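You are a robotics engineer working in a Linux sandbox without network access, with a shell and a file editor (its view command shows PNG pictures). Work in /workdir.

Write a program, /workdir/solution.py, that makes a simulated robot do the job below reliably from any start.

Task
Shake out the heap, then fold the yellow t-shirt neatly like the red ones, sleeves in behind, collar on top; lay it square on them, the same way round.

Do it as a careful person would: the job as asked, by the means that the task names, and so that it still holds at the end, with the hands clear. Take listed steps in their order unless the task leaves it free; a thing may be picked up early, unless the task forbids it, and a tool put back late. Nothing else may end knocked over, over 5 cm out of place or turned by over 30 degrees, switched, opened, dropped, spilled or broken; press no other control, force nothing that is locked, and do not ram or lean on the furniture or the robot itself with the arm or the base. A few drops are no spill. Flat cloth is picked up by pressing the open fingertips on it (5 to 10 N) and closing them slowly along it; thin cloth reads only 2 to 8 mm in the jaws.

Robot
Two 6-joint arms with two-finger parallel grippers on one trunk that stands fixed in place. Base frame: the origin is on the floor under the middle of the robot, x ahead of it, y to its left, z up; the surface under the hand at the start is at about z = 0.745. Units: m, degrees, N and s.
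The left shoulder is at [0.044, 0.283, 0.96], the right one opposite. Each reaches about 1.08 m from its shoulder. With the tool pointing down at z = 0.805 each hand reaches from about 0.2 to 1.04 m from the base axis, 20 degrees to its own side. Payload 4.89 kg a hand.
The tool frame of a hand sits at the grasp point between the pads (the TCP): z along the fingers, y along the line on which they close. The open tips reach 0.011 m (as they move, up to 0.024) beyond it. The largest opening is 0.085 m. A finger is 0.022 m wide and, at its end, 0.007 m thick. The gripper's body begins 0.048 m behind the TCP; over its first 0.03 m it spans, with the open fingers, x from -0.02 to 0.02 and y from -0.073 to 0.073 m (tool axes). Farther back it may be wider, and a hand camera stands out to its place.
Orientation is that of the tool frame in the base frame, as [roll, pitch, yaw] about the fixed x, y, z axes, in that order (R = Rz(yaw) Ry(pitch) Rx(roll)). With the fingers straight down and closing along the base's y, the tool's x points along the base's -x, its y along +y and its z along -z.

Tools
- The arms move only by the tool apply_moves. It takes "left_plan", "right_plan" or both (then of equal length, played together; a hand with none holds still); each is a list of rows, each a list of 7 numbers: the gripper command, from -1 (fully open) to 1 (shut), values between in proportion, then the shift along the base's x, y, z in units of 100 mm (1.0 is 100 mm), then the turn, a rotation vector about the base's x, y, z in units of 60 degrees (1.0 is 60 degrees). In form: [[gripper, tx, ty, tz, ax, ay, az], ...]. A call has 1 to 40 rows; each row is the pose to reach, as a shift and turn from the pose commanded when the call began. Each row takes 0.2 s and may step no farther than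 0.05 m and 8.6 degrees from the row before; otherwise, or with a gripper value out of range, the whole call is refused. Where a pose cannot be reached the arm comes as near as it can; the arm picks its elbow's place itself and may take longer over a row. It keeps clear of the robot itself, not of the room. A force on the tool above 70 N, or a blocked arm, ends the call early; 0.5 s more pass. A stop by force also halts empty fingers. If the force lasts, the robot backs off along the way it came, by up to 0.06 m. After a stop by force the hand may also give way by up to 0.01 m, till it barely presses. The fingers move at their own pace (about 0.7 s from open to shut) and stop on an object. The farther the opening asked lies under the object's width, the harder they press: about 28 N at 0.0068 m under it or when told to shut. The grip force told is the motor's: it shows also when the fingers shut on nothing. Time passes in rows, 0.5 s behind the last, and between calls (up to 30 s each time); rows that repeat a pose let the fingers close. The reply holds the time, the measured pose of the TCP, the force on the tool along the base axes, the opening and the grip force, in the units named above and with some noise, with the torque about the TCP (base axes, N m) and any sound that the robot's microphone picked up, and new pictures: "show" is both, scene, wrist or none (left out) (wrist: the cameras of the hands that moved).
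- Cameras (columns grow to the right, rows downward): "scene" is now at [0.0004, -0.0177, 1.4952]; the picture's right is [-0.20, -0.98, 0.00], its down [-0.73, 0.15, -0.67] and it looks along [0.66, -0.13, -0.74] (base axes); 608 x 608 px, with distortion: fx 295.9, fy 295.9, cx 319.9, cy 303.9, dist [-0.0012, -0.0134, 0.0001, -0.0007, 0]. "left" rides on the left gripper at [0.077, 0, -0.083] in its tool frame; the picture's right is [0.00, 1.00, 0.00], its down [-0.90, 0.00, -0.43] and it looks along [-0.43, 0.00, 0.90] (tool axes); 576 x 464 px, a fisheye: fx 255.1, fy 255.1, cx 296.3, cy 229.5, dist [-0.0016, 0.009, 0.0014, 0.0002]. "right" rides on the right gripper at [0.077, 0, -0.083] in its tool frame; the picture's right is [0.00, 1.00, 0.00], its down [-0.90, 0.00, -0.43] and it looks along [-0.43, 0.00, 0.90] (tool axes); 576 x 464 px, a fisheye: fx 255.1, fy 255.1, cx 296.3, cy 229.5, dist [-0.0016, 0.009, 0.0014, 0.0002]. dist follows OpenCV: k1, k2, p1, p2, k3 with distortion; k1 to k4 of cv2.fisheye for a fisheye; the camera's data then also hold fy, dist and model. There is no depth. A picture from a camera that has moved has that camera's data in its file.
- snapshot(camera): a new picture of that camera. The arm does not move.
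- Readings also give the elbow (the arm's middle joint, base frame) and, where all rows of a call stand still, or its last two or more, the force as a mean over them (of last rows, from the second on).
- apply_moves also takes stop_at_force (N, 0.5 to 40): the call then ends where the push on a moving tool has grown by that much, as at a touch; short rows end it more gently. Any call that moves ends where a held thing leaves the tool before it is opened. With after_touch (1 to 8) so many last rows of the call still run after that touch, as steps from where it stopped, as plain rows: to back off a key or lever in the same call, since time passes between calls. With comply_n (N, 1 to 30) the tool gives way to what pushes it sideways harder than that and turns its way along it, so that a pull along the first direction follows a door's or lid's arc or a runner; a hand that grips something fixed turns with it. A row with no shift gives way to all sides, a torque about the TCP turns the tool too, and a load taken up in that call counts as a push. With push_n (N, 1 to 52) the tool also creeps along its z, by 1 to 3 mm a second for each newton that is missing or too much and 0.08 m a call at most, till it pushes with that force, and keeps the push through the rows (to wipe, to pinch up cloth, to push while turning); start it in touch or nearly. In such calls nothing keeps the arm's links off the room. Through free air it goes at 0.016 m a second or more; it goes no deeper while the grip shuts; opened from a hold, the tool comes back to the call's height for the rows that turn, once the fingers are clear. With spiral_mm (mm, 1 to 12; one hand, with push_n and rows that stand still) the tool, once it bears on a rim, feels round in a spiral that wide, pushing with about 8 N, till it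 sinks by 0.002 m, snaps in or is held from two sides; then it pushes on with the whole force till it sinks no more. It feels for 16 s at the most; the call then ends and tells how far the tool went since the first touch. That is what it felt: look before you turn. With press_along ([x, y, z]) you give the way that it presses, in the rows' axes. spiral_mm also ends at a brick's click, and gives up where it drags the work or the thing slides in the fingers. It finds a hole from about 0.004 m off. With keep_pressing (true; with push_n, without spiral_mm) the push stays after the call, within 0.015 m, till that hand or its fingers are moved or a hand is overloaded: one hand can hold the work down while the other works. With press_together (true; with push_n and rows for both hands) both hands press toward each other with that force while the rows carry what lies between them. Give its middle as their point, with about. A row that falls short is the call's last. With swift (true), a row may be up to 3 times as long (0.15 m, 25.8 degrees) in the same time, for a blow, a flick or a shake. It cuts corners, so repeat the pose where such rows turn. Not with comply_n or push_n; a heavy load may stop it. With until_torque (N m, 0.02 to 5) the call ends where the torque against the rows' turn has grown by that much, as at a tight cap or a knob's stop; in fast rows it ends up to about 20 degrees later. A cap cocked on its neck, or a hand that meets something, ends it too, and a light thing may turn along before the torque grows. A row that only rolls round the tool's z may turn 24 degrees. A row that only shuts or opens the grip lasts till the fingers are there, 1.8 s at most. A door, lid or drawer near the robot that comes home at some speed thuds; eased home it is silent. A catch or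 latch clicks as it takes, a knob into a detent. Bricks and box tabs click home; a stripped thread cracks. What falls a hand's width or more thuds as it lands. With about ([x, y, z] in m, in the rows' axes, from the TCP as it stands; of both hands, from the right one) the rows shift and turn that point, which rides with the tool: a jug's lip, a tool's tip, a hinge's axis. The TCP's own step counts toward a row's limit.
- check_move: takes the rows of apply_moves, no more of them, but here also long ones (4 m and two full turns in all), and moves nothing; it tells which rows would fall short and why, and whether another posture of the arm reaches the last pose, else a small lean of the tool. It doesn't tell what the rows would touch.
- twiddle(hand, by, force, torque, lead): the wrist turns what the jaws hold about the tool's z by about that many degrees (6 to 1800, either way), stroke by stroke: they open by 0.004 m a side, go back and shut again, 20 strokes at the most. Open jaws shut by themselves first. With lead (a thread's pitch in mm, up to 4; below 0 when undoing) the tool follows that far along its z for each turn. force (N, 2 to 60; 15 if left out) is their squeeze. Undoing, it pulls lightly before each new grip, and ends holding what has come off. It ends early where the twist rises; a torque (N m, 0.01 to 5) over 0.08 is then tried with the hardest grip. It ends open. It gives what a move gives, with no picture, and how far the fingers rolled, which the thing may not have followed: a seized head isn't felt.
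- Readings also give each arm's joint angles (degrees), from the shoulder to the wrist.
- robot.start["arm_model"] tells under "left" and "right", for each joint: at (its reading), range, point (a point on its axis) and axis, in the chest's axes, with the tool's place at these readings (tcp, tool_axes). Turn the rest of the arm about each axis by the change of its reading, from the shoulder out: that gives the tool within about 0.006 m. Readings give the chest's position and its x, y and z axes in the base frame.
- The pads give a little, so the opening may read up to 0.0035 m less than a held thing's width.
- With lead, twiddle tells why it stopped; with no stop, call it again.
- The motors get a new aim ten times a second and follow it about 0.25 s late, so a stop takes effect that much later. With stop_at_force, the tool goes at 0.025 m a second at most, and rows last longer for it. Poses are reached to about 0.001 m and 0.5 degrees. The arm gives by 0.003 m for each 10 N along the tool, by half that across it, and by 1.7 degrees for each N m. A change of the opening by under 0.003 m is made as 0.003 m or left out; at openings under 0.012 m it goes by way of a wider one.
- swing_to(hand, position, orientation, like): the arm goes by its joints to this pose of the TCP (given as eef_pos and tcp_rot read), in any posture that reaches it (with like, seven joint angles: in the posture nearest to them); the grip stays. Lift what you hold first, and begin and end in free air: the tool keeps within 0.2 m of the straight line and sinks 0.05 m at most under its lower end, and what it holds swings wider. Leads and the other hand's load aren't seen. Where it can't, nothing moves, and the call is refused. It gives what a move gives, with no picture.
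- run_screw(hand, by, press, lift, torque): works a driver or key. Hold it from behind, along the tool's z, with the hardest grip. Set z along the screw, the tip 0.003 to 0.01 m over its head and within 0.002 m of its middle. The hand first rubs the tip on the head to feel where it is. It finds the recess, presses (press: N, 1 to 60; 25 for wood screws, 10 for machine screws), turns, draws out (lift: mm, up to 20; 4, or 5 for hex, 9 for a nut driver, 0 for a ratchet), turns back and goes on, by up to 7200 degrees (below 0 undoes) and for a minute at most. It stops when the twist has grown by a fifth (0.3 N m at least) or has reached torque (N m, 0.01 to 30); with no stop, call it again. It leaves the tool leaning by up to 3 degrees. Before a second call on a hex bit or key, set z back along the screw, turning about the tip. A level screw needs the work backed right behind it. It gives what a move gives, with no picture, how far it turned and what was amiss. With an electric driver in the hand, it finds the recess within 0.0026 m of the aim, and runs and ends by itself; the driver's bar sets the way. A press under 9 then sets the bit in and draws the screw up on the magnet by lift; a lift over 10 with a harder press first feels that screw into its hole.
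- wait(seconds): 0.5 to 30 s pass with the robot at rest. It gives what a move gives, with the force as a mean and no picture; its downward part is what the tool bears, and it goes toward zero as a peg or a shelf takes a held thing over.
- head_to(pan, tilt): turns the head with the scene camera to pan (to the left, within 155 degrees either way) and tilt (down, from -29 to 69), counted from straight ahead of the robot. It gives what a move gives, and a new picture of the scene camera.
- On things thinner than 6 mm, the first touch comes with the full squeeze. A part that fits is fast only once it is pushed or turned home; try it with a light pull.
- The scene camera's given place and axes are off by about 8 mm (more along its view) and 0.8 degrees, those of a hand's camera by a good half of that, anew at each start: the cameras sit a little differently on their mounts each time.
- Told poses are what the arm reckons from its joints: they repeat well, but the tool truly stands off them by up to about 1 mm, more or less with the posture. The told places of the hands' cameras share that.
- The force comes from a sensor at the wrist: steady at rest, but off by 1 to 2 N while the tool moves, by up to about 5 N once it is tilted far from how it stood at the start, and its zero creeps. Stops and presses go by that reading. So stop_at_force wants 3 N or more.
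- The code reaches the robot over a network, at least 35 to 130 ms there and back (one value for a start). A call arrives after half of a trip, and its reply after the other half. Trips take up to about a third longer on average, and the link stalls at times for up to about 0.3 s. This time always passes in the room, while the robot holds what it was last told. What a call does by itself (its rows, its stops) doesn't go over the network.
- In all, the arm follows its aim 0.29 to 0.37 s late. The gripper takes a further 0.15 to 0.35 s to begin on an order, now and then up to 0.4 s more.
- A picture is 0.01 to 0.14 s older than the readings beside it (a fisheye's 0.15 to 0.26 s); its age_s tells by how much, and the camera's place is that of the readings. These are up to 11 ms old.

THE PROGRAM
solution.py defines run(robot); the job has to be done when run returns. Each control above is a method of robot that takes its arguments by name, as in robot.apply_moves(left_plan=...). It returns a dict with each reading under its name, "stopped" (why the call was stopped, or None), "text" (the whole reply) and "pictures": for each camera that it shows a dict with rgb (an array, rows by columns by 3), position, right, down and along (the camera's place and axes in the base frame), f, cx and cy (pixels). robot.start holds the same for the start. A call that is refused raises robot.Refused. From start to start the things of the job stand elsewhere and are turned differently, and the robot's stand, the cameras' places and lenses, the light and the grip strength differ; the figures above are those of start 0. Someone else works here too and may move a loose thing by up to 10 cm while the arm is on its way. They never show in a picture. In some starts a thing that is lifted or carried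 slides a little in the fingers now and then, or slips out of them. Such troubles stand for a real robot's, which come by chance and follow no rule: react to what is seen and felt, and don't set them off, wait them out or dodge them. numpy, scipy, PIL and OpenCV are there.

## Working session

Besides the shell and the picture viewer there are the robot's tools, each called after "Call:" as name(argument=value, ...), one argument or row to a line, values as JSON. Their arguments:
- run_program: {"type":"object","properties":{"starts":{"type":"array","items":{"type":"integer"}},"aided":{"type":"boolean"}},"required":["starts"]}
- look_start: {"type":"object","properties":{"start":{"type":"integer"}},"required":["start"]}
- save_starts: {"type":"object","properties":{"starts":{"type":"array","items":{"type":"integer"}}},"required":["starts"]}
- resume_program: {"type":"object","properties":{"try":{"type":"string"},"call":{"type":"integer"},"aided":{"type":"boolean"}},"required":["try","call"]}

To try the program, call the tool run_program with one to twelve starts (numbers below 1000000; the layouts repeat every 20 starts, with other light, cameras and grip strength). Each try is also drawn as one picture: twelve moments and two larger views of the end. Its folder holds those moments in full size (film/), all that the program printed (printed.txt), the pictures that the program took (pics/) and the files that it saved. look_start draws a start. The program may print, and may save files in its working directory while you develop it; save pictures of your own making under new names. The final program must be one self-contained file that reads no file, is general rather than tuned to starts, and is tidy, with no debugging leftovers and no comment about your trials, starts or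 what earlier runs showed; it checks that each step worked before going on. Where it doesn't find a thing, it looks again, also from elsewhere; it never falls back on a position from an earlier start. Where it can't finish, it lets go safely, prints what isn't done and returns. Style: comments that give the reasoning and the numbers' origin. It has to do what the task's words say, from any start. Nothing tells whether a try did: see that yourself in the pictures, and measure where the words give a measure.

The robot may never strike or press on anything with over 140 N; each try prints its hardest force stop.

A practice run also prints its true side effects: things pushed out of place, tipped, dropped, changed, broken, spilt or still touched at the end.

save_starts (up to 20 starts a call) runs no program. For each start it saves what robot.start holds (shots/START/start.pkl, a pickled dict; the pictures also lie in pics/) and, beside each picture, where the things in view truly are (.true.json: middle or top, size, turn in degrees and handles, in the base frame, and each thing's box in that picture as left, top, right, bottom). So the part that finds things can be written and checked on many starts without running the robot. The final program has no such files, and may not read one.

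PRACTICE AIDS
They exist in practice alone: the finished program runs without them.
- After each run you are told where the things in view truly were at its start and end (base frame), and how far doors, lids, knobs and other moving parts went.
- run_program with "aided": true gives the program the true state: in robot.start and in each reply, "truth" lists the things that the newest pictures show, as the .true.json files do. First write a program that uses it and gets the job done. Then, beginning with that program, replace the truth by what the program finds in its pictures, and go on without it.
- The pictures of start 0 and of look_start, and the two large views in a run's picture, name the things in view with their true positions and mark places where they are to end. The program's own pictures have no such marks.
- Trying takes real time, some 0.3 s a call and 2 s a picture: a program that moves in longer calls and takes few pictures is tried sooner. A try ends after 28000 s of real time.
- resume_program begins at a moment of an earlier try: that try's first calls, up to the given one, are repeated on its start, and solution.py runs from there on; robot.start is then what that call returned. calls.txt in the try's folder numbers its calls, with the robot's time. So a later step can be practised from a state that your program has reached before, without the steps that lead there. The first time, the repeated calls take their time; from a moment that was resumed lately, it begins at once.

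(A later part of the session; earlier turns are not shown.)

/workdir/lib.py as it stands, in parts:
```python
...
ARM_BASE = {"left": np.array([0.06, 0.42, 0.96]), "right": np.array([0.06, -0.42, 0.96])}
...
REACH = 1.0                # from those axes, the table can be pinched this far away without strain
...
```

```bash
cd /workdir; sed -n '/^def find_folded/,/^def /p' src/b_see.py; cat runs/044_start1001/calls.txt | sed -n 60,72p; ls runs/044_start1001/film runs/044_start1001/pics | tr '\n' ' ' | cut -c1-1500
```

```text
def find_folded(view, mask):
    """Axes in the middle of a folded shirt that lies face up, or None.

    The print lies in the half away from the collar, which tells the way round. `sticks_out` is
    how far any part reaches beyond the four edges.
    """
    picture = view.blue & mask
    if not 0.032 < view.area(mask) < 0.07 or view.area(picture) < 0.001:    # 0.05 and 0.004 m2 nominally
        return None
    outline = view.outline(mask)
    rough = unit(view.xy[mask].mean(0) - view.xy[picture].mean(0))

    def box(turn):
        axes = Frame([0, 0], turned(rough, turn))
        q = axes.xy(outline)
        low, high = np.percentile(q, [6, 94], axis=0)       # each edge holds a quarter of the outline
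        folded = Frame(axes.at(*(low + high) / 2), axes.up, high - low)
        folded.sticks_out = max((low - q.min(0)).max(), (q.max(0) - high).max())
        folded.fill = view.area(mask) / folded.size.prod()
        folded.print_at = folded.xy(view.xy[picture].mean(0))
        return np.minimum(np.minimum(abs(q - low), abs(q - high)).min(1), 0.012).mean(), folded

    return min(map(box, np.radians(np.arange(-35, 35.1, 0.5))), key=lambda fit: fit[0])[1]


def track_pile(cam, z, pile, shape):
60 168.1 s apply_moves
61 169.7 s apply_moves
62 171.3 s apply_moves
63 172.8 s apply_moves
64 177.5 s apply_moves
65 179.5 s apply_moves
66 180.4 s apply_moves
67 182.2 s apply_moves
68 187.0 s apply_moves
69 188.0 s apply_moves
70 189.9 s apply_moves
71 190.8 s apply_moves
72 191.7 s apply_moves
runs/044_start1001/film: 00_0s.png 01_23s.png 02_53s.png 03_79s.png 04_107s.png 05_135s.png 06_177s.png 07_224s.png 08_278s.png 09_349s.png 10_436s.png 11_501s.png  runs/044_start1001/pics: 000_left.json 000_left.png 000_right.json 000_right.png 000_scene.json 000_scene.png 001_left.json 001_left.png 001_right.json 001_right.png 003_left.json 003_left.png 003_right.json 003_right.png 005_left.json 005_left.png 005_right.json 005_right.png 006_left.json 006_left.png 006_right.json 006_right.png 008_right.json 008_right.png 020_left.json 020_left.png 021_left.json 021_left.png 035_left.json 035_left.png 037_left.json 037_left.png 037_right.json 037_right.png 039_left.json 039_left.png 039_right.json 039_right.png 053_left.json 053_left.png 053_right.json 053_right.png 055_left.json 055_left.png 055_right.json 055_right.png 065_left.json 065_left.png 065_right.json 065_right.png 067_left.json 067_left.png 067_right.json 067_right.png 076_left.json 076_left.png 076_right.json 076_right.png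 078_left.json 078_left.png 078_right.json 078_right.png 083_left.json 083_left.png 083_right.json 083_right.png 087_left.json 087_left.png 087_right.json 087_right.png 091_left.json 091_left.png 091_right.json 091_right.png 092_right.json 092_right.png 103_left.json 103_left.png 107_left.json 107_left.png 108_left.json 108_left.png 122_left.json 122_left.png 124_left.json 124_left.png 124_right.json 124_right.png 125_left.json 125_left.png 125_right.json 125_right.png 126_right.json 126_right.p
```

```bash
cd /workdir; cat > sizes.py <<'EOF'
import sys,glob,re,ast,numpy as np,pickle
from lib import ARM_BASE,REACH
rows=[]
for r in sys.argv[1:]:
  for d in sorted(glob.glob(f'runs/{r}_start*')):
    T=open(d+'/log.txt').read()
    for part in T.split('STEP fold_left_side')[1:]:
        if 'STEP pat_flat' not in part: continue
        part=part.split('STEP shake_out')[0]; L=part.split('\n')
        pk=[[ast.literal_eval(x) for x in re.findall(r'\[[^\]]*\]',l)]+[float(l.split(']')[1].split()[0]),float(l.split('fill ')[1].split()[0])] for l in L if l.startswith('packet')]
        st=[l for l in L if l.startswith('strip')][-1]; w=ast.literal_eval(re.findall(r'\[[^\]]*\]',st)[3])
        land=[l for l in L if l.startswith('  landing')][-1][10:]; off=[l for l in L if l.startswith('  off')][-1][6:]
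        po=ast.literal_eval(re.findall(r'\[[^\]]*\]',[l for l in L if l.startswith('pile')][-1])[0])
        rows.append((round(np.linalg.norm(po-ARM_BASE['left'][:2])-REACH,2),int(d.split('start')[1])%20,d[5:],'hem',w[1],'sh',w[-1],pk[0][1],'->',pk[-1][1],'fill',pk[-1][4],'turn',round(pk[-1][3]),'tows',part.count('  tow '),land,'off',off))
for r in sorted(rows): print(*r)
EOF
python3 sizes.py 032 033 034 044
```

```text
-0.27 10 032_start50 hem 0.198 sh 0.182 [0.198, 0.238] -> [0.219, 0.237] fill 0.942 turn -4 tows 0 [0.0, 0.0] -0.0 slant 0.0 off 0.026 [-0.012, -0.002]
-0.27 10 044_start1010 hem 0.202 sh 0.176 [0.195, 0.231] -> [0.202, 0.234] fill 0.958 turn -5 tows 0 [0.0, 0.0] 0.0 slant 0.0 off 0.026 [-0.016, -0.001]
-0.02 5 033_start65 hem 0.208 sh 0.178 [0.206, 0.23] -> [0.201, 0.242] fill 0.989 turn -1 tows 0 [0.0, 0.0] 0.0 slant 0.0 off 0.013 [-0.001, 0.004]
-0.02 5 044_start1005 hem 0.194 sh 0.18 [0.188, 0.226] -> [0.207, 0.234] fill 0.951 turn 6 tows 0 [0.0, 0.0] 0.0 slant 0.0 off 0.014 [-0.002, 0.001]
-0.02 7 032_start47 hem 0.196 sh 0.19 [0.203, 0.232] -> [0.215, 0.234] fill 0.959 turn 7 tows 0 [0.0, 0.0] 0.0 slant 0.0 off 0.019 [0.001, 0.001]
-0.02 7 044_start1007 hem 0.212 sh 0.186 [0.208, 0.237] -> [0.207, 0.236] fill 0.992 turn -2 tows 0 [0.0, 0.0] -0.0 slant 0.0 off 0.005 [-0.001, -0.0]
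-0.02 14 034_start74 hem 0.21 sh 0.183 [0.207, 0.233] -> [0.225, 0.24] fill 0.952 turn 1 tows 0 [0.0, 0.0] -0.0 slant 0.0 off 0.013 [-0.002, 0.007]
0.01 8 034_start68 hem 0.216 sh 0.2 [0.219, 0.24] -> [0.226, 0.237] fill 0.955 turn 2 tows 0 [0.0, 0.0] -0.0 slant 0.0 off 0.014 [0.002, 0.001]
0.01 8 044_start1008 hem 0.192 sh 0.184 [0.201, 0.238] -> [0.21, 0.237] fill 0.954 turn 0 tows 0 [0.0, 0.0] 0.0 slant 0.0 off 0.01 [0.005, 0.005]
0.02 13 032_start53 hem 0.202 sh 0.185 [0.203, 0.243] -> [0.2, 0.243] fill 0.998 turn -1 tows 0 [0.0, 0.0] -0.0 slant 10.0 off 0.011 [-0.001, 0.004]
0.04 0 032_start40 hem 0.204 sh 0.184 [0.203, 0.23] -> [0.212, 0.234] fill 0.961 turn 1 tows 0 [0.0, 0.0] -0.0 slant 10.0 off 0.006 [-0.001, 0.001]
0.04 0 034_start80 hem 0.207 sh 0.187 [0.206, 0.225] -> [0.209, 0.24] fill 0.965 turn 1 tows 0 [0.0, 0.0] 0.0 slant 10.0 off 0.012 [-0.002, 0.005]
0.04 0 044_start1000 hem 0.204 sh 0.188 [0.213, 0.238] -> [0.22, 0.241] fill 0.965 turn -1 tows 0 [0.0, 0.0] -0.0 slant 10.0 off 0.01 [-0.001, 0.0]
0.04 11 032_start51 hem 0.202 sh 0.182 [0.2, 0.234] -> [0.206, 0.233] fill 0.964 turn 0 tows 0 [0.0, 0.0] 0.0 slant 10.0 off 0.004 [0.003, 0.0]
0.04 11 044_start1011 hem 0.202 sh 0.192 [0.207, 0.233] -> [0.215, 0.233] fill 0.963 turn -1 tows 0 [0.0, 0.0] -0.0 slant 10.0 off 0.012 [0.005, 0.005]
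0.07 1 044_start1001 hem 0.205 sh 0.182 [0.202, 0.239] -> [0.22, 0.231] fill 0.935 turn 1 tows 0 [0.0, 0.0] 0.0 slant 30.0 off 0.014 [0.005, -0.001]
0.08 4 044_start1004 hem 0.21 sh 0.194 [0.211, 0.245] -> [0.222, 0.238] fill 0.972 turn 4 tows 0 [0.0, 0.0] -0.0 slant 30.0 off 0.02 [0.007, -0.0]
0.08 6 032_start46 hem 0.209 sh 0.187 [0.21, 0.24] -> [0.207, 0.246] fill 0.968 turn 2 tows 0 [0.0, 0.0] -0.0 slant 10.0 off 0.014 [0.002, 0.004]
0.08 6 044_start1006 hem 0.19 sh 0.176 [0.193, 0.23] -> [0.199, 0.233] fill 0.953 turn 0 tows 0 [0.0, 0.0] 0.0 slant 10.0 off 0.006 [0.003, 0.001]
0.09 12 032_start52 hem 0.208 sh 0.184 [0.206, 0.233] -> [0.214, 0.238] fill 0.952 turn 2 tows 0 [0.0, 0.0] -0.0 slant 30.0 off 0.015 [0.006, -0.004]
0.11 19 034_start79 hem 0.198 sh 0.172 [0.194, 0.223] -> [0.22, 0.233] fill 0.893 turn 10 tows 0 [0.0, 0.0] -0.0 slant 20.0 off 0.025 [0.007, 0.007]
0.13 2 034_start62 hem 0.21 sh 0.19 [0.208, 0.24] -> [0.229, 0.241] fill 0.942 turn -1 tows 1 [0.048, -0.012] 0.0 slant 30.0 off 0.017 [0.003, -0.003]
0.13 2 044_start1002 hem 0.212 sh 0.182 [0.212, 0.235] -> [0.226, 0.23] fill 0.944 turn 1 tows 1 [0.039, -0.01] -0.0 slant 30.0 off 0.023 [0.01, -0.007]
0.15 3 032_start43 hem 0.2 sh 0.178 [0.2, 0.23] -> [0.193, 0.236] fill 0.979 turn -1 tows 0 [0.007, 0.007] -4.0 slant 20.0 off 0.016 [-0.011, 0.003]
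0.15 3 034_start63 hem 0.186 sh 0.18 [0.198, 0.232] -> [0.199, 0.239] fill 0.987 turn 2 tows 0 [0.007, 0.007] -4.0 slant 20.0 off 0.015 [0.002, 0.004]
0.15 3 044_start1003 hem 0.198 sh 0.176 [0.198, 0.236] -> [0.202, 0.241] fill 0.967 turn -3 tows 0 [0.007, 0.007] -4.0 slant 10.0 off 0.015 [0.001, 0.003]
0.18 18 032_start78 hem 0.204 sh 0.182 [0.2, 0.228] -> [0.204, 0.237] fill 0.968 turn 2 tows 0 [0.013, 0.013] -8.0 slant 30.0 off 0.01 [0.005, -0.002]
0.19 16 034_start136 hem 0.2 sh 0.19 [0.208, 0.231] -> [0.226, 0.231] fill 0.953 turn 0 tows 2 [0.068, 0.016] -0.0 slant 10.0 off 0.014 [0.005, 0.001]
0.19 18 033_start98 hem 0.212 sh 0.188 [0.218, 0.237] -> [0.222, 0.243] fill 0.949 turn 0 tows 0 [0.007, 0.007] -4.0 slant 30.0 off 0.017 [0.01, 0.001]
0.2 17 034_start57 hem 0.19 sh 0.176 [0.19, 0.226] -> [0.217, 0.228] fill 0.94 turn -1 tows 1 [0.019, -0.005] 0.0 slant 30.0 off 0.014 [0.006, -0.003]
0.21 15 034_start115 hem 0.192 sh 0.192 [0.205, 0.223] -> [0.218, 0.229] fill 0.941 turn 3 tows 2 [0.097, -0.025] 0.0 slant 30.0 off 0.015 [-0.001, -0.001]
0.42 9 032_start109 hem 0.195 sh 0.157 [0.193, 0.228] -> [0.199, 0.225] fill 0.894 turn 0 tows 1 [0.3, -0.002] -0.0 slant 10.0 off 0.007 [0.004, 0.003]
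0.42 9 033_start189 hem 0.219 sh 0.187 [0.216, 0.227] -> [0.228, 0.22] fill 0.932 turn 1 tows 1 [0.3, -0.001] 0.0 slant 10.0 off 0.014 [-0.001, -0.001]
0.42 9 044_start1009 hem 0.221 sh 0.187 [0.225, 0.231] -> [0.242, 0.218] fill 0.943 turn 3 tows 1 [0.285, -0.001] -0.0 slant 10.0 off 0.024 [-0.0, 0.003]
0.43 9 033_start129 hem 0.205 sh 0.193 [0.21, 0.234] -> [0.227, 0.228] fill 0.936 turn 1 tows 1 [0.3, -0.0] 0.0 slant 10.0 off 0.012 [-0.001, 0.001]
0.43 9 033_start149 hem 0.197 sh 0.178 [0.197, 0.236] -> [0.221, 0.226] fill 0.943 turn -1 tows 1 [0.3, -0.003] -0.0 slant 0.0 off 0.011 [0.001, 0.001]
0.43 9 034_start209 hem 0.235 sh 0.195 [0.233, 0.236] -> [0.234, 0.233] fill 0.966 turn 0 tows 1 [0.285, -0.0] -0.0 slant 10.0 off 0.019 [-0.006, 0.001]
0.43 9 044_start1009 hem 0.212 sh 0.179 [0.215, 0.233] -> [0.236, 0.224] fill 0.94 turn 0 tows 1 [0.3, 0.002] 0.0 slant 10.0 off 0.018 [-0.002, 0.001]
```

```bash
cd /workdir && ls && wc -l src/*.py && cat build.sh && cat src/a_base.py
```

```text
build.sh
carry.py
col.py
dry.py
dry2.py
e.py
ed.py
ex.sh
fin.py
final.py
g1.py
geo.py
h2.py
h3.py
hemres.pkl
hemres0.pkl
hemset.pkl
hemset.py
hemtest.py
last.py
layouts.pkl
leanstat.py
lib.py
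m1.py
mont.py
neck.py
necktest.py
obl.py
old
pics
pinches.py
replay.py
runs
seq.py
sh_aim.py
sh_stat.py
shots
show.sh
sizes.py
solution.py
src
start0
t1.py
t2.py
t3.py
t9.py
thin.py
tops.py
tt.py
v
  112 src/a_base.py
  304 src/b_see.py
  135 src/c_kin.py
  145 src/d_move.py
  136 src/e_pinch.py
  681 src/f_job.py
   61 src/x_dbg.py
    2 src/y_var.py
   23 src/z_exp.py
    2 src/zz.py
 1601 total
cd /workdir
cat src/a_base.py src/b_see.py src/c_kin.py src/d_move.py src/e_pinch.py src/f_job.py > /tmp/all.py
grep -v '#dbg$' /tmp/all.py > final.py
cat /tmp/all.py src/x_dbg.py src/y_var.py src/z_exp.py src/zz.py > lib.py
python3 -c "import lib, final" && if [ "$1" = final ]; then cp final.py solution.py; elif [ "$1" = dev ]; then cp lib.py solution.py; fi
"""Shake out the yellow t-shirt, fold it like the red ones and lay it on their pile.

1. One hand lifts the heap by a tip and shakes it; the other takes the end that trails.
   Spread and shaken between them, the shirt shows its hem.
2. Hung by the hem's corners and shaken again, it is laid out face down, hem away from the robot.
3. Both sides, with the sleeves, are folded in; then the collar end is folded over onto the hem.
   That leaves the print and the collar on top and the sleeves inside.
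4. Both hands take the packet by the corners of its fold and drape it on the pile. Where the left
   arm cannot reach that far, it is laid as near as can be and the right hand swings or tows it
   home. Last, that hand pats it flat and looks whether it lies square.

After each step a hand's camera looks from above. A step that has not worked raises Setback: the
hands put the cloth down, and the step is repeated from the state in which the shirt is then seen.
If the shirt lies so that this cannot help, it is shaken out anew.

Units are metres, newtons and, where the name or comment says so, degrees.
"""
import contextlib
import itertools

import cv2
import numpy as np
from scipy import ndimage as ndi
from scipy.spatial.transform import Rotation as Rot

HANDS = ("left", "right")
Z = np.array([0.0, 0.0, 1.0])

TOP = 0.745                # the table's top, as given in the task
PILE_TOP = TOP + 0.041     # two folded shirts of about 0.02 m each

# The child's shirt as it lies flat, measured in the pictures; heights count from the hem.
WIDTH, LENGTH = 0.35, 0.49
SLEEVE_AT = 0.38           # the middle of a sleeve
SLEEVE_END = 0.215         # how far it reaches from the shirt's middle; its last 0.05 m curl under
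SHOULDER_AT = 0.465        # the shoulder seam where the side folds cross it


class Setback(Exception):
    """A step has not come out as it should, and is worth repeating."""


class Spoilt(Setback):
    """The shirt lies so that it has to be shaken out anew."""


def unit(v):
    v = np.asarray(v, float)
    return v / (np.linalg.norm(v) + 1e-12)


def dist(a, b):
    return float(np.linalg.norm(np.asarray(a, float) - b))


def side(d):
    """The level direction d, turned a quarter to the left."""
    return np.array([-d[1], d[0]])


def heading(a):
    return np.array([np.cos(a), np.sin(a)])


def angle(a, b):
    return np.arctan2(side(a) @ b, a @ b)


def turned(d, a):
    return d * np.cos(a) + side(d) * np.sin(a)


def at(p, z):
    return np.array([p[0], p[1], z])


class Frame:
    """Axes on a shirt: `up` points to the collar, x counts to the left of that and y along it."""

    def __init__(self, origin, up, size=None):
        self.o, self.up, self.size = np.asarray(origin, float), unit(up), size

    @property
    def left(self):
        return side(self.up)

    def at(self, x, y):
        return self.o + x * self.left + y * self.up

    def corners(self):
        return np.array([self.at(*(self.size / 2 * signs)) for signs in ((1, 1), (1, -1), (-1, -1), (-1, 1))])

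    def xy(self, points):
        return np.stack([(points - self.o) @ self.left, (points - self.o) @ self.up], -1)


class Table:
    """Axes on the table: from its front left corner, u counts to the back and v to the right."""

    def __init__(self, corner, yaw):
        self.o, self.yaw = np.asarray(corner, float), yaw
        self.u = heading(yaw)
        self.v = -side(self.u)

    def at(self, u, v):
        return self.o + u * self.u + v * self.v

    def uv(self, points):
        d = np.asarray(points)[..., :2] - self.o
        return np.stack([d @ self.u, d @ self.v], -1)
```

```bash
cd /workdir && sed -n 1,330p src/f_job.py
```

```text
# --------------------------------------------------------------------------------------- the job

# Where the side folds lie from the shirt's middle: half a red shirt's width (0.106 m), plus the
# 0.008 m that a closing pinch draws the cloth outward. The shoulders are folded narrower, since
# they widen by about 0.02 m while the packet hangs from the hands.
FOLD_AT_HEM, FOLD_AT_SLEEVE = 0.113, 0.099
SLIDE = 0.003              # the second fold shifts the shirt more than the first, and so takes in more
SHORT_OF_HEM = 0.022       # the shoulders' pinches end so far short of the hem; the collar makes that up
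SLANTS = (0, 10, 20, 30)   # degrees; a packet that hangs more aslant than this creases
CLIMB = 0.055              # how much higher a packet is towed when it has to climb the pile's side
MOST_SETBACKS, MOST_SECONDS = 15, 1500     # the work gives up after six times its usual length
FORCE = None  #dbg


class Job:
    """The steps of the work. Each first looks whether the shirt is as that step needs it."""

    def __init__(self, robot):
        self.robot, self.hands = robot, Hands(robot)
        self.table = self.pile = self.pile_shape = self.sheet = None
        self.place = None              # where the shirt was last seen or left
        self.bias = np.zeros(2)        # by how much the right hand's camera misplaces things
        self.last_look = (None, None, None)
        self.repeats = 0               # how often the present step has met with a setback

    def opening(self, usual):
        """A pinch takes more cloth when its step is being repeated."""
        return usual + 0.005 * self.repeats

    # ---- looking

    def spot(self, colour, cams=()):
        """The rough place of the yellow or the red cloth, and the pictures; the head turns till it shows."""
        turns = (self.hands.picture("scene", self.robot.head_to(pan=pan, tilt=45)) for pan in (-15, -50, 25, -85))
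        for cam in itertools.chain(cams, turns):
            view = View(cam, [0.65, -0.15], 0.8, 0.004, TOP + 0.03)
            cloth = view.garment(getattr(view, colour))
            if view.area(cloth) > 0.008:           # a third of the heap
                return view.xy[cloth].mean(0), cam
        raise Setback(f"no {colour} shirt is in view")

    def parked(self, hand):
        return Goal(at(self.table.at(0.15, -0.12 if hand == "left" else 0.6), 1.07), -self.table.v, OPEN)

    def vantage(self, hand, p, height, across):
        """The goal from which a hand looks down on p; aslant, where it cannot be right above it."""
        away = unit(p - ARM_BASE[hand][:2])
        for back in (0, 0.04, 0.08, 0.12, 0.16):
            goal = Goal(at(p - back * away, TOP + height), across, OPEN, np.degrees(np.arctan2(back, height)) * away, give=15)
            if dist(self.hands.weigh([{hand: goal}])[0][0][hand].lean, goal.lean) < 5:
                break
        return goal

    def look(self, centre, z, across=None):
        """A view from the right hand, high enough to show the whole shirt between and before the fingers."""
        reply, place, cam = self.last_look
        if reply is not self.hands.reply or across is not None or dist(place, centre) > 0.04:
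            across = -self.table.v if across is None else across
            above = self.vantage("right", centre - 0.03 * side(across), 0.375, across)
            self.hands.go(self.hands.rising(HANDS, PILE_TOP + 0.1) + [{"left": self.parked("left"), "right": above}], show="wrist")
            cam = self.hands.picture("right")
            cam["position"] = cam["position"] - at(self.bias, 0)
            self.last_look = self.hands.reply, centre, cam
        return View(cam, centre, 0.42, 0.002, z, self.table.u)

    def look_at_shirt(self, z=TOP + 0.003):
        for _ in range(4):
            view = self.look(self.place, z)
            cut_off = grown(view.shirt, 2) & ~view.seen
            if view.area(view.shirt) < 0.005:
                self.place = self.spot("yellow")[0]
            elif cut_off.any():
                self.place = self.place + 0.05 * unit(view.xy[cut_off].mean(0) - self.place)
            elif dist(view.xy[view.shirt].mean(0), self.place) > 0.08:
                self.place = view.xy[view.shirt].mean(0)
            else:
                dbg_view(self.step, view, None); dbg_truth(self.hands, self.step)  #dbg
                return view
        raise Setback("the yellow shirt is not to be seen from above")

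    def look_at_pile(self, place, across=None):
        for _ in range(3):
            view = self.look(place, PILE_TOP - 0.006, across)      # the height of its rounded edges
            red = view.garment(view.red)
            pile = find_folded(view, red)
            if pile and dist(pile.o, place) < 0.06:
                dbg_view("pile", view, red); note("pile", pile.o, pile.up, pile.size, pile.print_at)  #dbg
                return pile, view.cam
            place = view.xy[red].mean(0) if red.any() else self.spot("red")[0]
        raise Setback("the pile of red shirts is not to be made out")

    def survey(self):
        cams = [self.hands.picture(name, self.robot.start) for name in ("scene", "right", "left")]
        self.place, cam = self.spot("yellow", cams)
        self.table = self.hands.table = find_table(cams + [cam] * all(cam is not c for c in cams), self.place)
        if self.table is None:
            raise Setback("the table is not to be made out")
        note("table", self.table.o, np.degrees(self.table.yaw))  #dbg
        # The camera's error turns with the hand. So the pile truly lies halfway between where two
        # opposite views show it, and their difference gives the error in the usual view.
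        self.bias = np.zeros(2)
        one = self.look_at_pile(self.spot("red", cams)[0], self.table.u)[0]
        other = self.look_at_pile(one.o, -self.table.u)[0]
        self.pile = one
        if dist(one.o, other.o) < 0.04:                            # else the pile has been moved meanwhile
            self.bias, self.pile.o = side(one.o - other.o) / 2, (one.o + other.o) / 2
        # From right above its corner the table is seen more exactly; but the views have to agree.
        close = find_table([self.look(self.table.at(0.12, 0.2), TOP).cam], self.place)
        if close and dist(close.o, self.table.o) < 0.04 and abs(close.yaw - self.table.yaw) < np.radians(4):
            self.table = self.hands.table = close
        note("table", self.table.o, np.degrees(self.table.yaw), "bias", self.bias, "pile", self.pile.o)  #dbg

    def surface(self, p):
        return PILE_TOP if (abs(self.pile.xy(p)) < self.pile.size / 2).all() else TOP

    def site(self, u, aside=0.0):
        """A point on the middle line of the table's free end.

        That line keeps the sleeves (0.1 m from the front) between the table's edge and the pile;
        where it can't, one hangs over the edge. Toward the back it veers to the left if the hem's
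        corner would else lie too far for the left arm.
        """
        free = self.table.uv(self.pile.corners())[:, 1].min()
        beyond = dist(self.table.at(LENGTH, 0.23 - WIDTH / 2), ARM_BASE["left"][:2]) - REACH
        at_sleeves = np.clip(free - 0.24, 0.19, 0.23)
        at_hem = np.clip(0.23 - beyond, 0.19, at_sleeves)
        return self.table.at(u, at_sleeves + (at_hem - at_sleeves) * (u - 0.1) / (LENGTH - 0.1) + aside)

    # ---- shaking out

    def shake_out(self):
        """Lifts and spreads the shirt till its hem shows."""
        view = self.look_at_shirt(TOP + 0.02)
        packet = find_folded(view, view.shirt)
        if packet and packet.fill > 0.85 and abs(packet.size - self.pile.size).max() < 0.06:
            # A pinch at its edge would keep a folded shirt folded; one on top takes the shoulder alone.
            shoulder = packet.at(*(packet.size / 2 - [0.035, 0.05]))
            self.unfold(view, [Grasp(shoulder, packet.up, 0.04, z=self.surface(shoulder) + 0.008)])
        else:
            self.unfold(view, self.tip_grasps(view, find_tips(view)))
        for _ in range(4):
            view = self.look_at_shirt()
            if find_hem(view):
                return
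            self.unfold(view, self.tip_grasps(view, [self.far_corner(view, 1)] + find_tips(view)))

    def far_corner(self, view, k):
        """Of the corners that lie farthest back, the left (-1) or the right (1) one: (end, way out).

        They hung lowest when the shirt was spread. As a rule that is a sleeve, the best thing to take.
        """
        cloth, out = view.xy[view.shirt], unit(self.table.u + 0.5 * k * self.table.v)
        back = cloth @ self.table.u
        return end_of(cloth[back > back.max() - 0.06], out), out

    def tip_grasps(self, view, tips):
        """The fingers need the table under them, and must keep off the other garments."""
        grasps, others = [], opened(view.green | view.red, 2)
        for end, out in tips:
            for inset in (0.018, 0.035, 0.05):
                p = end - inset * out
                if self.table.uv(p).min() > 0.015 and not others[np.linalg.norm(view.xy - p, axis=-1) < 0.035].any():
                    grasps.append(Grasp(p, side(out), 0.05, tip=(out, inset, 0.025), z=self.surface(p) + 0.002))
                    break
        return grasps

    def unfold(self, view, grasps):
        hands, table = self.hands, self.table
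        middle = view.xy[np.unravel_index(ndi.distance_transform_edt(view.shirt).argmax(), view.shirt.shape)]
        if not grasps:                             # no tip lies free on the table
            grasps = [Grasp(middle, table.v, 0.06, z=self.surface(middle) + 0.005)]
        grasp = hands.choose([{"right": grasps[self.repeats % len(grasps)]}])[0]["right"]
        hands.pinch({"right": grasp})
        self.place = self.site(0.25)

        def right_hand(p, height):
            return {"right": Goal(at(p, TOP + height), grasp.across)}

        # By a sleeve the shirt hangs 0.55 m long. Drawn to the right as it is lowered, it trails its other end.
        hands.go([right_hand(grasp.p, 0.15), right_hand(middle, 0.33), right_hand(self.site(0.25, -0.05), 0.57)])
        hands.shake(["right"], -0.08 * table.u)
        for height in (0.28, 0.18, 0.08):          # a shirt that is still folded hangs shorter
            hands.go([right_hand(self.site(0.25, v), z) for v, z in ((-0.1, 0.55), (-0.12, height + 0.25), (0.22, height))])
            view = self.look_from_left(self.site(0.25, -0.15), 0.185, table.u, 0.27)
            if (table.uv(view.xy[view.shirt])[:, 1] < table.uv(self.site(0, 0.1 if height < 0.1 else -0.02))[1]).sum() > 30:
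                break
            hands.go([{"left": self.parked("left")}])
        else:
            raise Setback("the shirt's free end is not in view")
        end = end_of(view.xy[view.shirt], -table.v, 0.008)
        hands.pinch(hands.choose([{"left": Grasp(end + 0.014 * table.v, table.u, self.opening(0.036), tip=(-table.v, 0.014, 0.008))}])[0])
        self.spread()
        hands.release(["left"])
        view = self.look_from_left(self.site(0.25, -0.11), 0.285, -table.v, 0.42)
        # Held by a sleeve and the hem's opposite corner, the shirt lets its other sleeve hang near the
        # hand that has the hem. If that is the left one, it changes over, and then both have a sleeve.
        if not find_hem(view) and (end_of(view.xy[view.shirt], table.u) - self.place) @ table.v < 0:
            end, out = self.far_corner(view, -1)
            hands.pinch(hands.choose([{"left": Grasp(end - 0.02 * out, side(out), 0.045, tip=(out, 0.02, 0.02))}])[0])
            self.spread()
        hands.release(sorted(hands.holding))

    def look_from_left(self, p, height, across, half):
        """A view from the left hand, while the right one holds the shirt."""
        self.hands.go(self.hands.rising(["left"], TOP + 0.11) + [{"left": self.vantage("left", p, height, across)}], show="wrist")
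        view = View(self.hands.picture("left"), p + 0.07 * self.table.v, half, 0.002, TOP + 0.004)
        dbg_view("left", view, view.shirt); dbg_truth(self.hands, "left")  #dbg
        return view

    def spread(self):
        """Stretches the shirt between the hands, shakes it, and lays it out toward the robot."""
        hands, table = self.hands, self.table
        across = {h: hands.now(h).across for h in HANDS}

        def held(u, height, gap):
            return abreast(self.site(u, -0.01), table.v, gap, TOP + height, across)

        gap = min(dist(hands.now("left").p, hands.now("right").p) - 0.03, 0.44)
        hands.go([held(0.27, 0.2, gap), held(0.28, 0.44, gap)])        # by both sleeves it hangs 0.41 m long
        gap = hands.tauten(0.52)                   # the span of the sleeves
        note("gap", gap)  #dbg
        hands.shake(HANDS, -0.1 * table.u)
        # The hem comes down 0.4 m from the front edge, or nearer if the left hand could not take it there.
        nearer = np.clip(dist(self.site(0.4, -0.12), ARM_BASE["left"][:2]) - REACH + 0.015, 0, 0.05)
        last = held(0.11 - nearer, 0.032, min(gap, 0.48))
        last["right"].p[2] = PILE_TOP + 0.02       # it may end over the pile's edge
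        hands.go([held(0.4 - nearer, 0.42, gap), held(0.38 - nearer, 0.36, gap), held(0.16 - nearer, 0.11, gap), last])

    # ---- laying flat

    def lay_flat(self):
        """Lays the shirt out by its hem; should it come face up, it is turned by its left sleeve."""
        for _ in range(3):
            view = self.look_at_shirt()
            hem = find_hem(view)
            if not hem:
                raise Spoilt("the hem does not show")
            self.lay_by_hem(view, *hem)
            view = self.look_at_shirt()
            if view.area(view.blue & view.shirt) < 0.001:
                return self.check_flat(view)
            cloth = view.xy[view.shirt]
            sleeve = cloth[self.table.uv(cloth)[:, 0] < self.table.uv(self.place)[0] - 0.05]
            self.unfold(view, self.tip_grasps(view, [(end_of(sleeve, -self.table.v), -self.table.v)]))
        raise Spoilt("the shirt keeps coming face up")

    def lay_steps(self, grasps, inward, hem_u):
        table, line = self.table, grasps["right"].p - grasps["left"].p
        gap, hang = np.linalg.norm(line) - 0.015, LENGTH - 0.015       # the pinches gather some cloth
        laid = side(unit(self.site(0) - self.site(LENGTH)))

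        def held(u, height):
            return abreast(self.site(u), laid, gap, TOP + height, {h: turned(g.across, angle(line, laid)) for h, g in grasps.items()})

        lift = abreast(grasps["left"].p + line / 2 + 0.02 * inward, unit(line), gap, TOP + 0.08, {h: g.across for h, g in grasps.items()})
        # The collar touches down near the table's front edge, but not nearer to the robot than the
        # arms can hold it; then the hands sink by as much as they advance.
        near = max(hem_u - hang, (0.24 - self.site(0)[0]) / table.u[0])
        return [lift, held(0.25, 0.28), held(0.22, hang + 0.06), held(near, hang + 0.03), held(near, hang),
                held(hem_u - 0.035, 0.037), held(hem_u, 0.007)]

    def lay_by_hem(self, view, a, b, inward):
        hands, table = self.hands, self.table
        if (b - a) @ table.v < 0:
            a, b = b, a
        line, opening = unit(b - a), self.opening(0.035)
        inset = opening / 2 - 0.003                # the outer finger stands on the cloth's very edge
        corners = {h: Grasp(corner - inset * out + 0.012 * inward, line, opening, [(out, inset), (-inward, 0.012)])
                   for h, corner, out in (("left", a, -line), ("right", b, line))}
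        # The hem goes as far back as the arms and the green heap behind it allow.
        green = table.uv(view.xy[opened(view.green, 3)])
        room = green[abs(green[:, 1] - table.uv(self.site(0))[1]) < WIDTH / 2 + 0.02, 0].min(initial=1.0)
        for hem_u in np.arange(np.clip(room - 0.03, 0.44, 0.49), 0.39, -0.015):
            grasps = hands.choose([corners], lambda grasps: self.lay_steps(grasps, inward, hem_u))[0]
            if hands.weigh(self.lay_steps(grasps, inward, hem_u)[-1:])[1] < 0.8:
                break
        note("  lay", room, hem_u)  #dbg
        hands.pinch(grasps)
        self.place = self.site(hem_u + 0.012 - LENGTH / 2)
        steps = self.lay_steps(grasps, inward, hem_u)
        hands.go(steps[:3])
        hands.shake(HANDS, -0.1 * table.u)
        hands.go(steps[3:])
        hands.lay_down({"left": at(-0.03 * table.v, -0.002), "right": at(0.03 * table.v, -0.002)}, 0.025)

    def check_flat(self, view):
        hem = find_hem(view)
        if not hem or hem[2] @ self.table.u > -0.9:
            raise Setback("the shirt has not come down flat")
        self.sheet = fit_sheet(view, Frame((hem[0] + hem[1]) / 2, hem[2]), 0.24)
        note("flat", self.sheet.o, self.sheet.up, self.sheet.size, view.area(view.shirt))  #dbg
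        if (abs(self.sheet.size[0] - WIDTH) > 0.03 or not self.at_full_length(self.sheet)
                or view.area(view.shirt) < 0.92 * self.sheet.size.prod()):
            raise Setback("the shirt has not come down flat")
        self.sheet = toward_neck(view, self.sheet)
        # Such a sleeve can still be folded in, only less well; so it is worth one more laying at the most.
        if self.table.uv(self.sheet.at(-SLEEVE_END, SLEEVE_AT))[1] < -0.05 and not self.repeats:
            raise Setback("a sleeve hangs far over the table's edge")

    def at_full_length(self, sheet):
        """What hangs over the table's front edge does not show from above."""
        return min(LENGTH, self.table.uv(sheet.o)[0]) - 0.03 < sheet.size[1] < LENGTH + 0.03

    # ---- folding

    def fold_left_side(self):
        """Where the right side lies too far for the left arm, this fold first draws the shirt leftward."""
        room = min(self.table.uv(self.sheet.at(-FOLD_AT_HEM, y))[1] for y in (0, SHOULDER_AT)) - 0.01
        for pull in np.linspace(0, max(room, 0), 5):
            drawn = Frame(self.sheet.at(-pull, 0), self.sheet.up)
            spots = [Grasp(drawn.at(x - 0.015, y), drawn.left, 0.035) for x, y in ((WIDTH / 2, 0.02), (SLEEVE_END, SLEEVE_AT))]
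            if self.hands.choose(either_hand(spots), lambda grasps: self.side_steps(drawn, 1, grasps))[1] < 1:
                break
        note("  pull", pull)  #dbg
        origin, hem = self.sheet.o, (self.sheet.at(0, 0.04), self.sheet.left)
        before = meet(find_side(self.look_at_shirt(), self.sheet, 1, 0.24), hem)
        view = self.fold_side(-1, pull)
        # The fold shifts and turns the shirt a little, as the collar and the side still open show.
        after = meet(find_side(view, self.sheet, 1, 0.24), hem)
        note("refit", (after - before) @ self.sheet.left + pull)  #dbg
        self.sheet = toward_neck(view, Frame(origin + after - before, self.sheet.up))

    def fold_right_side(self):
        self.fold_side(1)

    def side_grasps(self, view, k):
        """Grasps for what still lies beyond the fold line, at the hem and at the sleeve."""
        grasps, out, opening = [], k * self.sheet.left, self.opening(0.035)
        inset = opening / 2 - 0.003
        x, y = (self.sheet.xy(view.outline(view.shirt)) * [k, 1]).T
```

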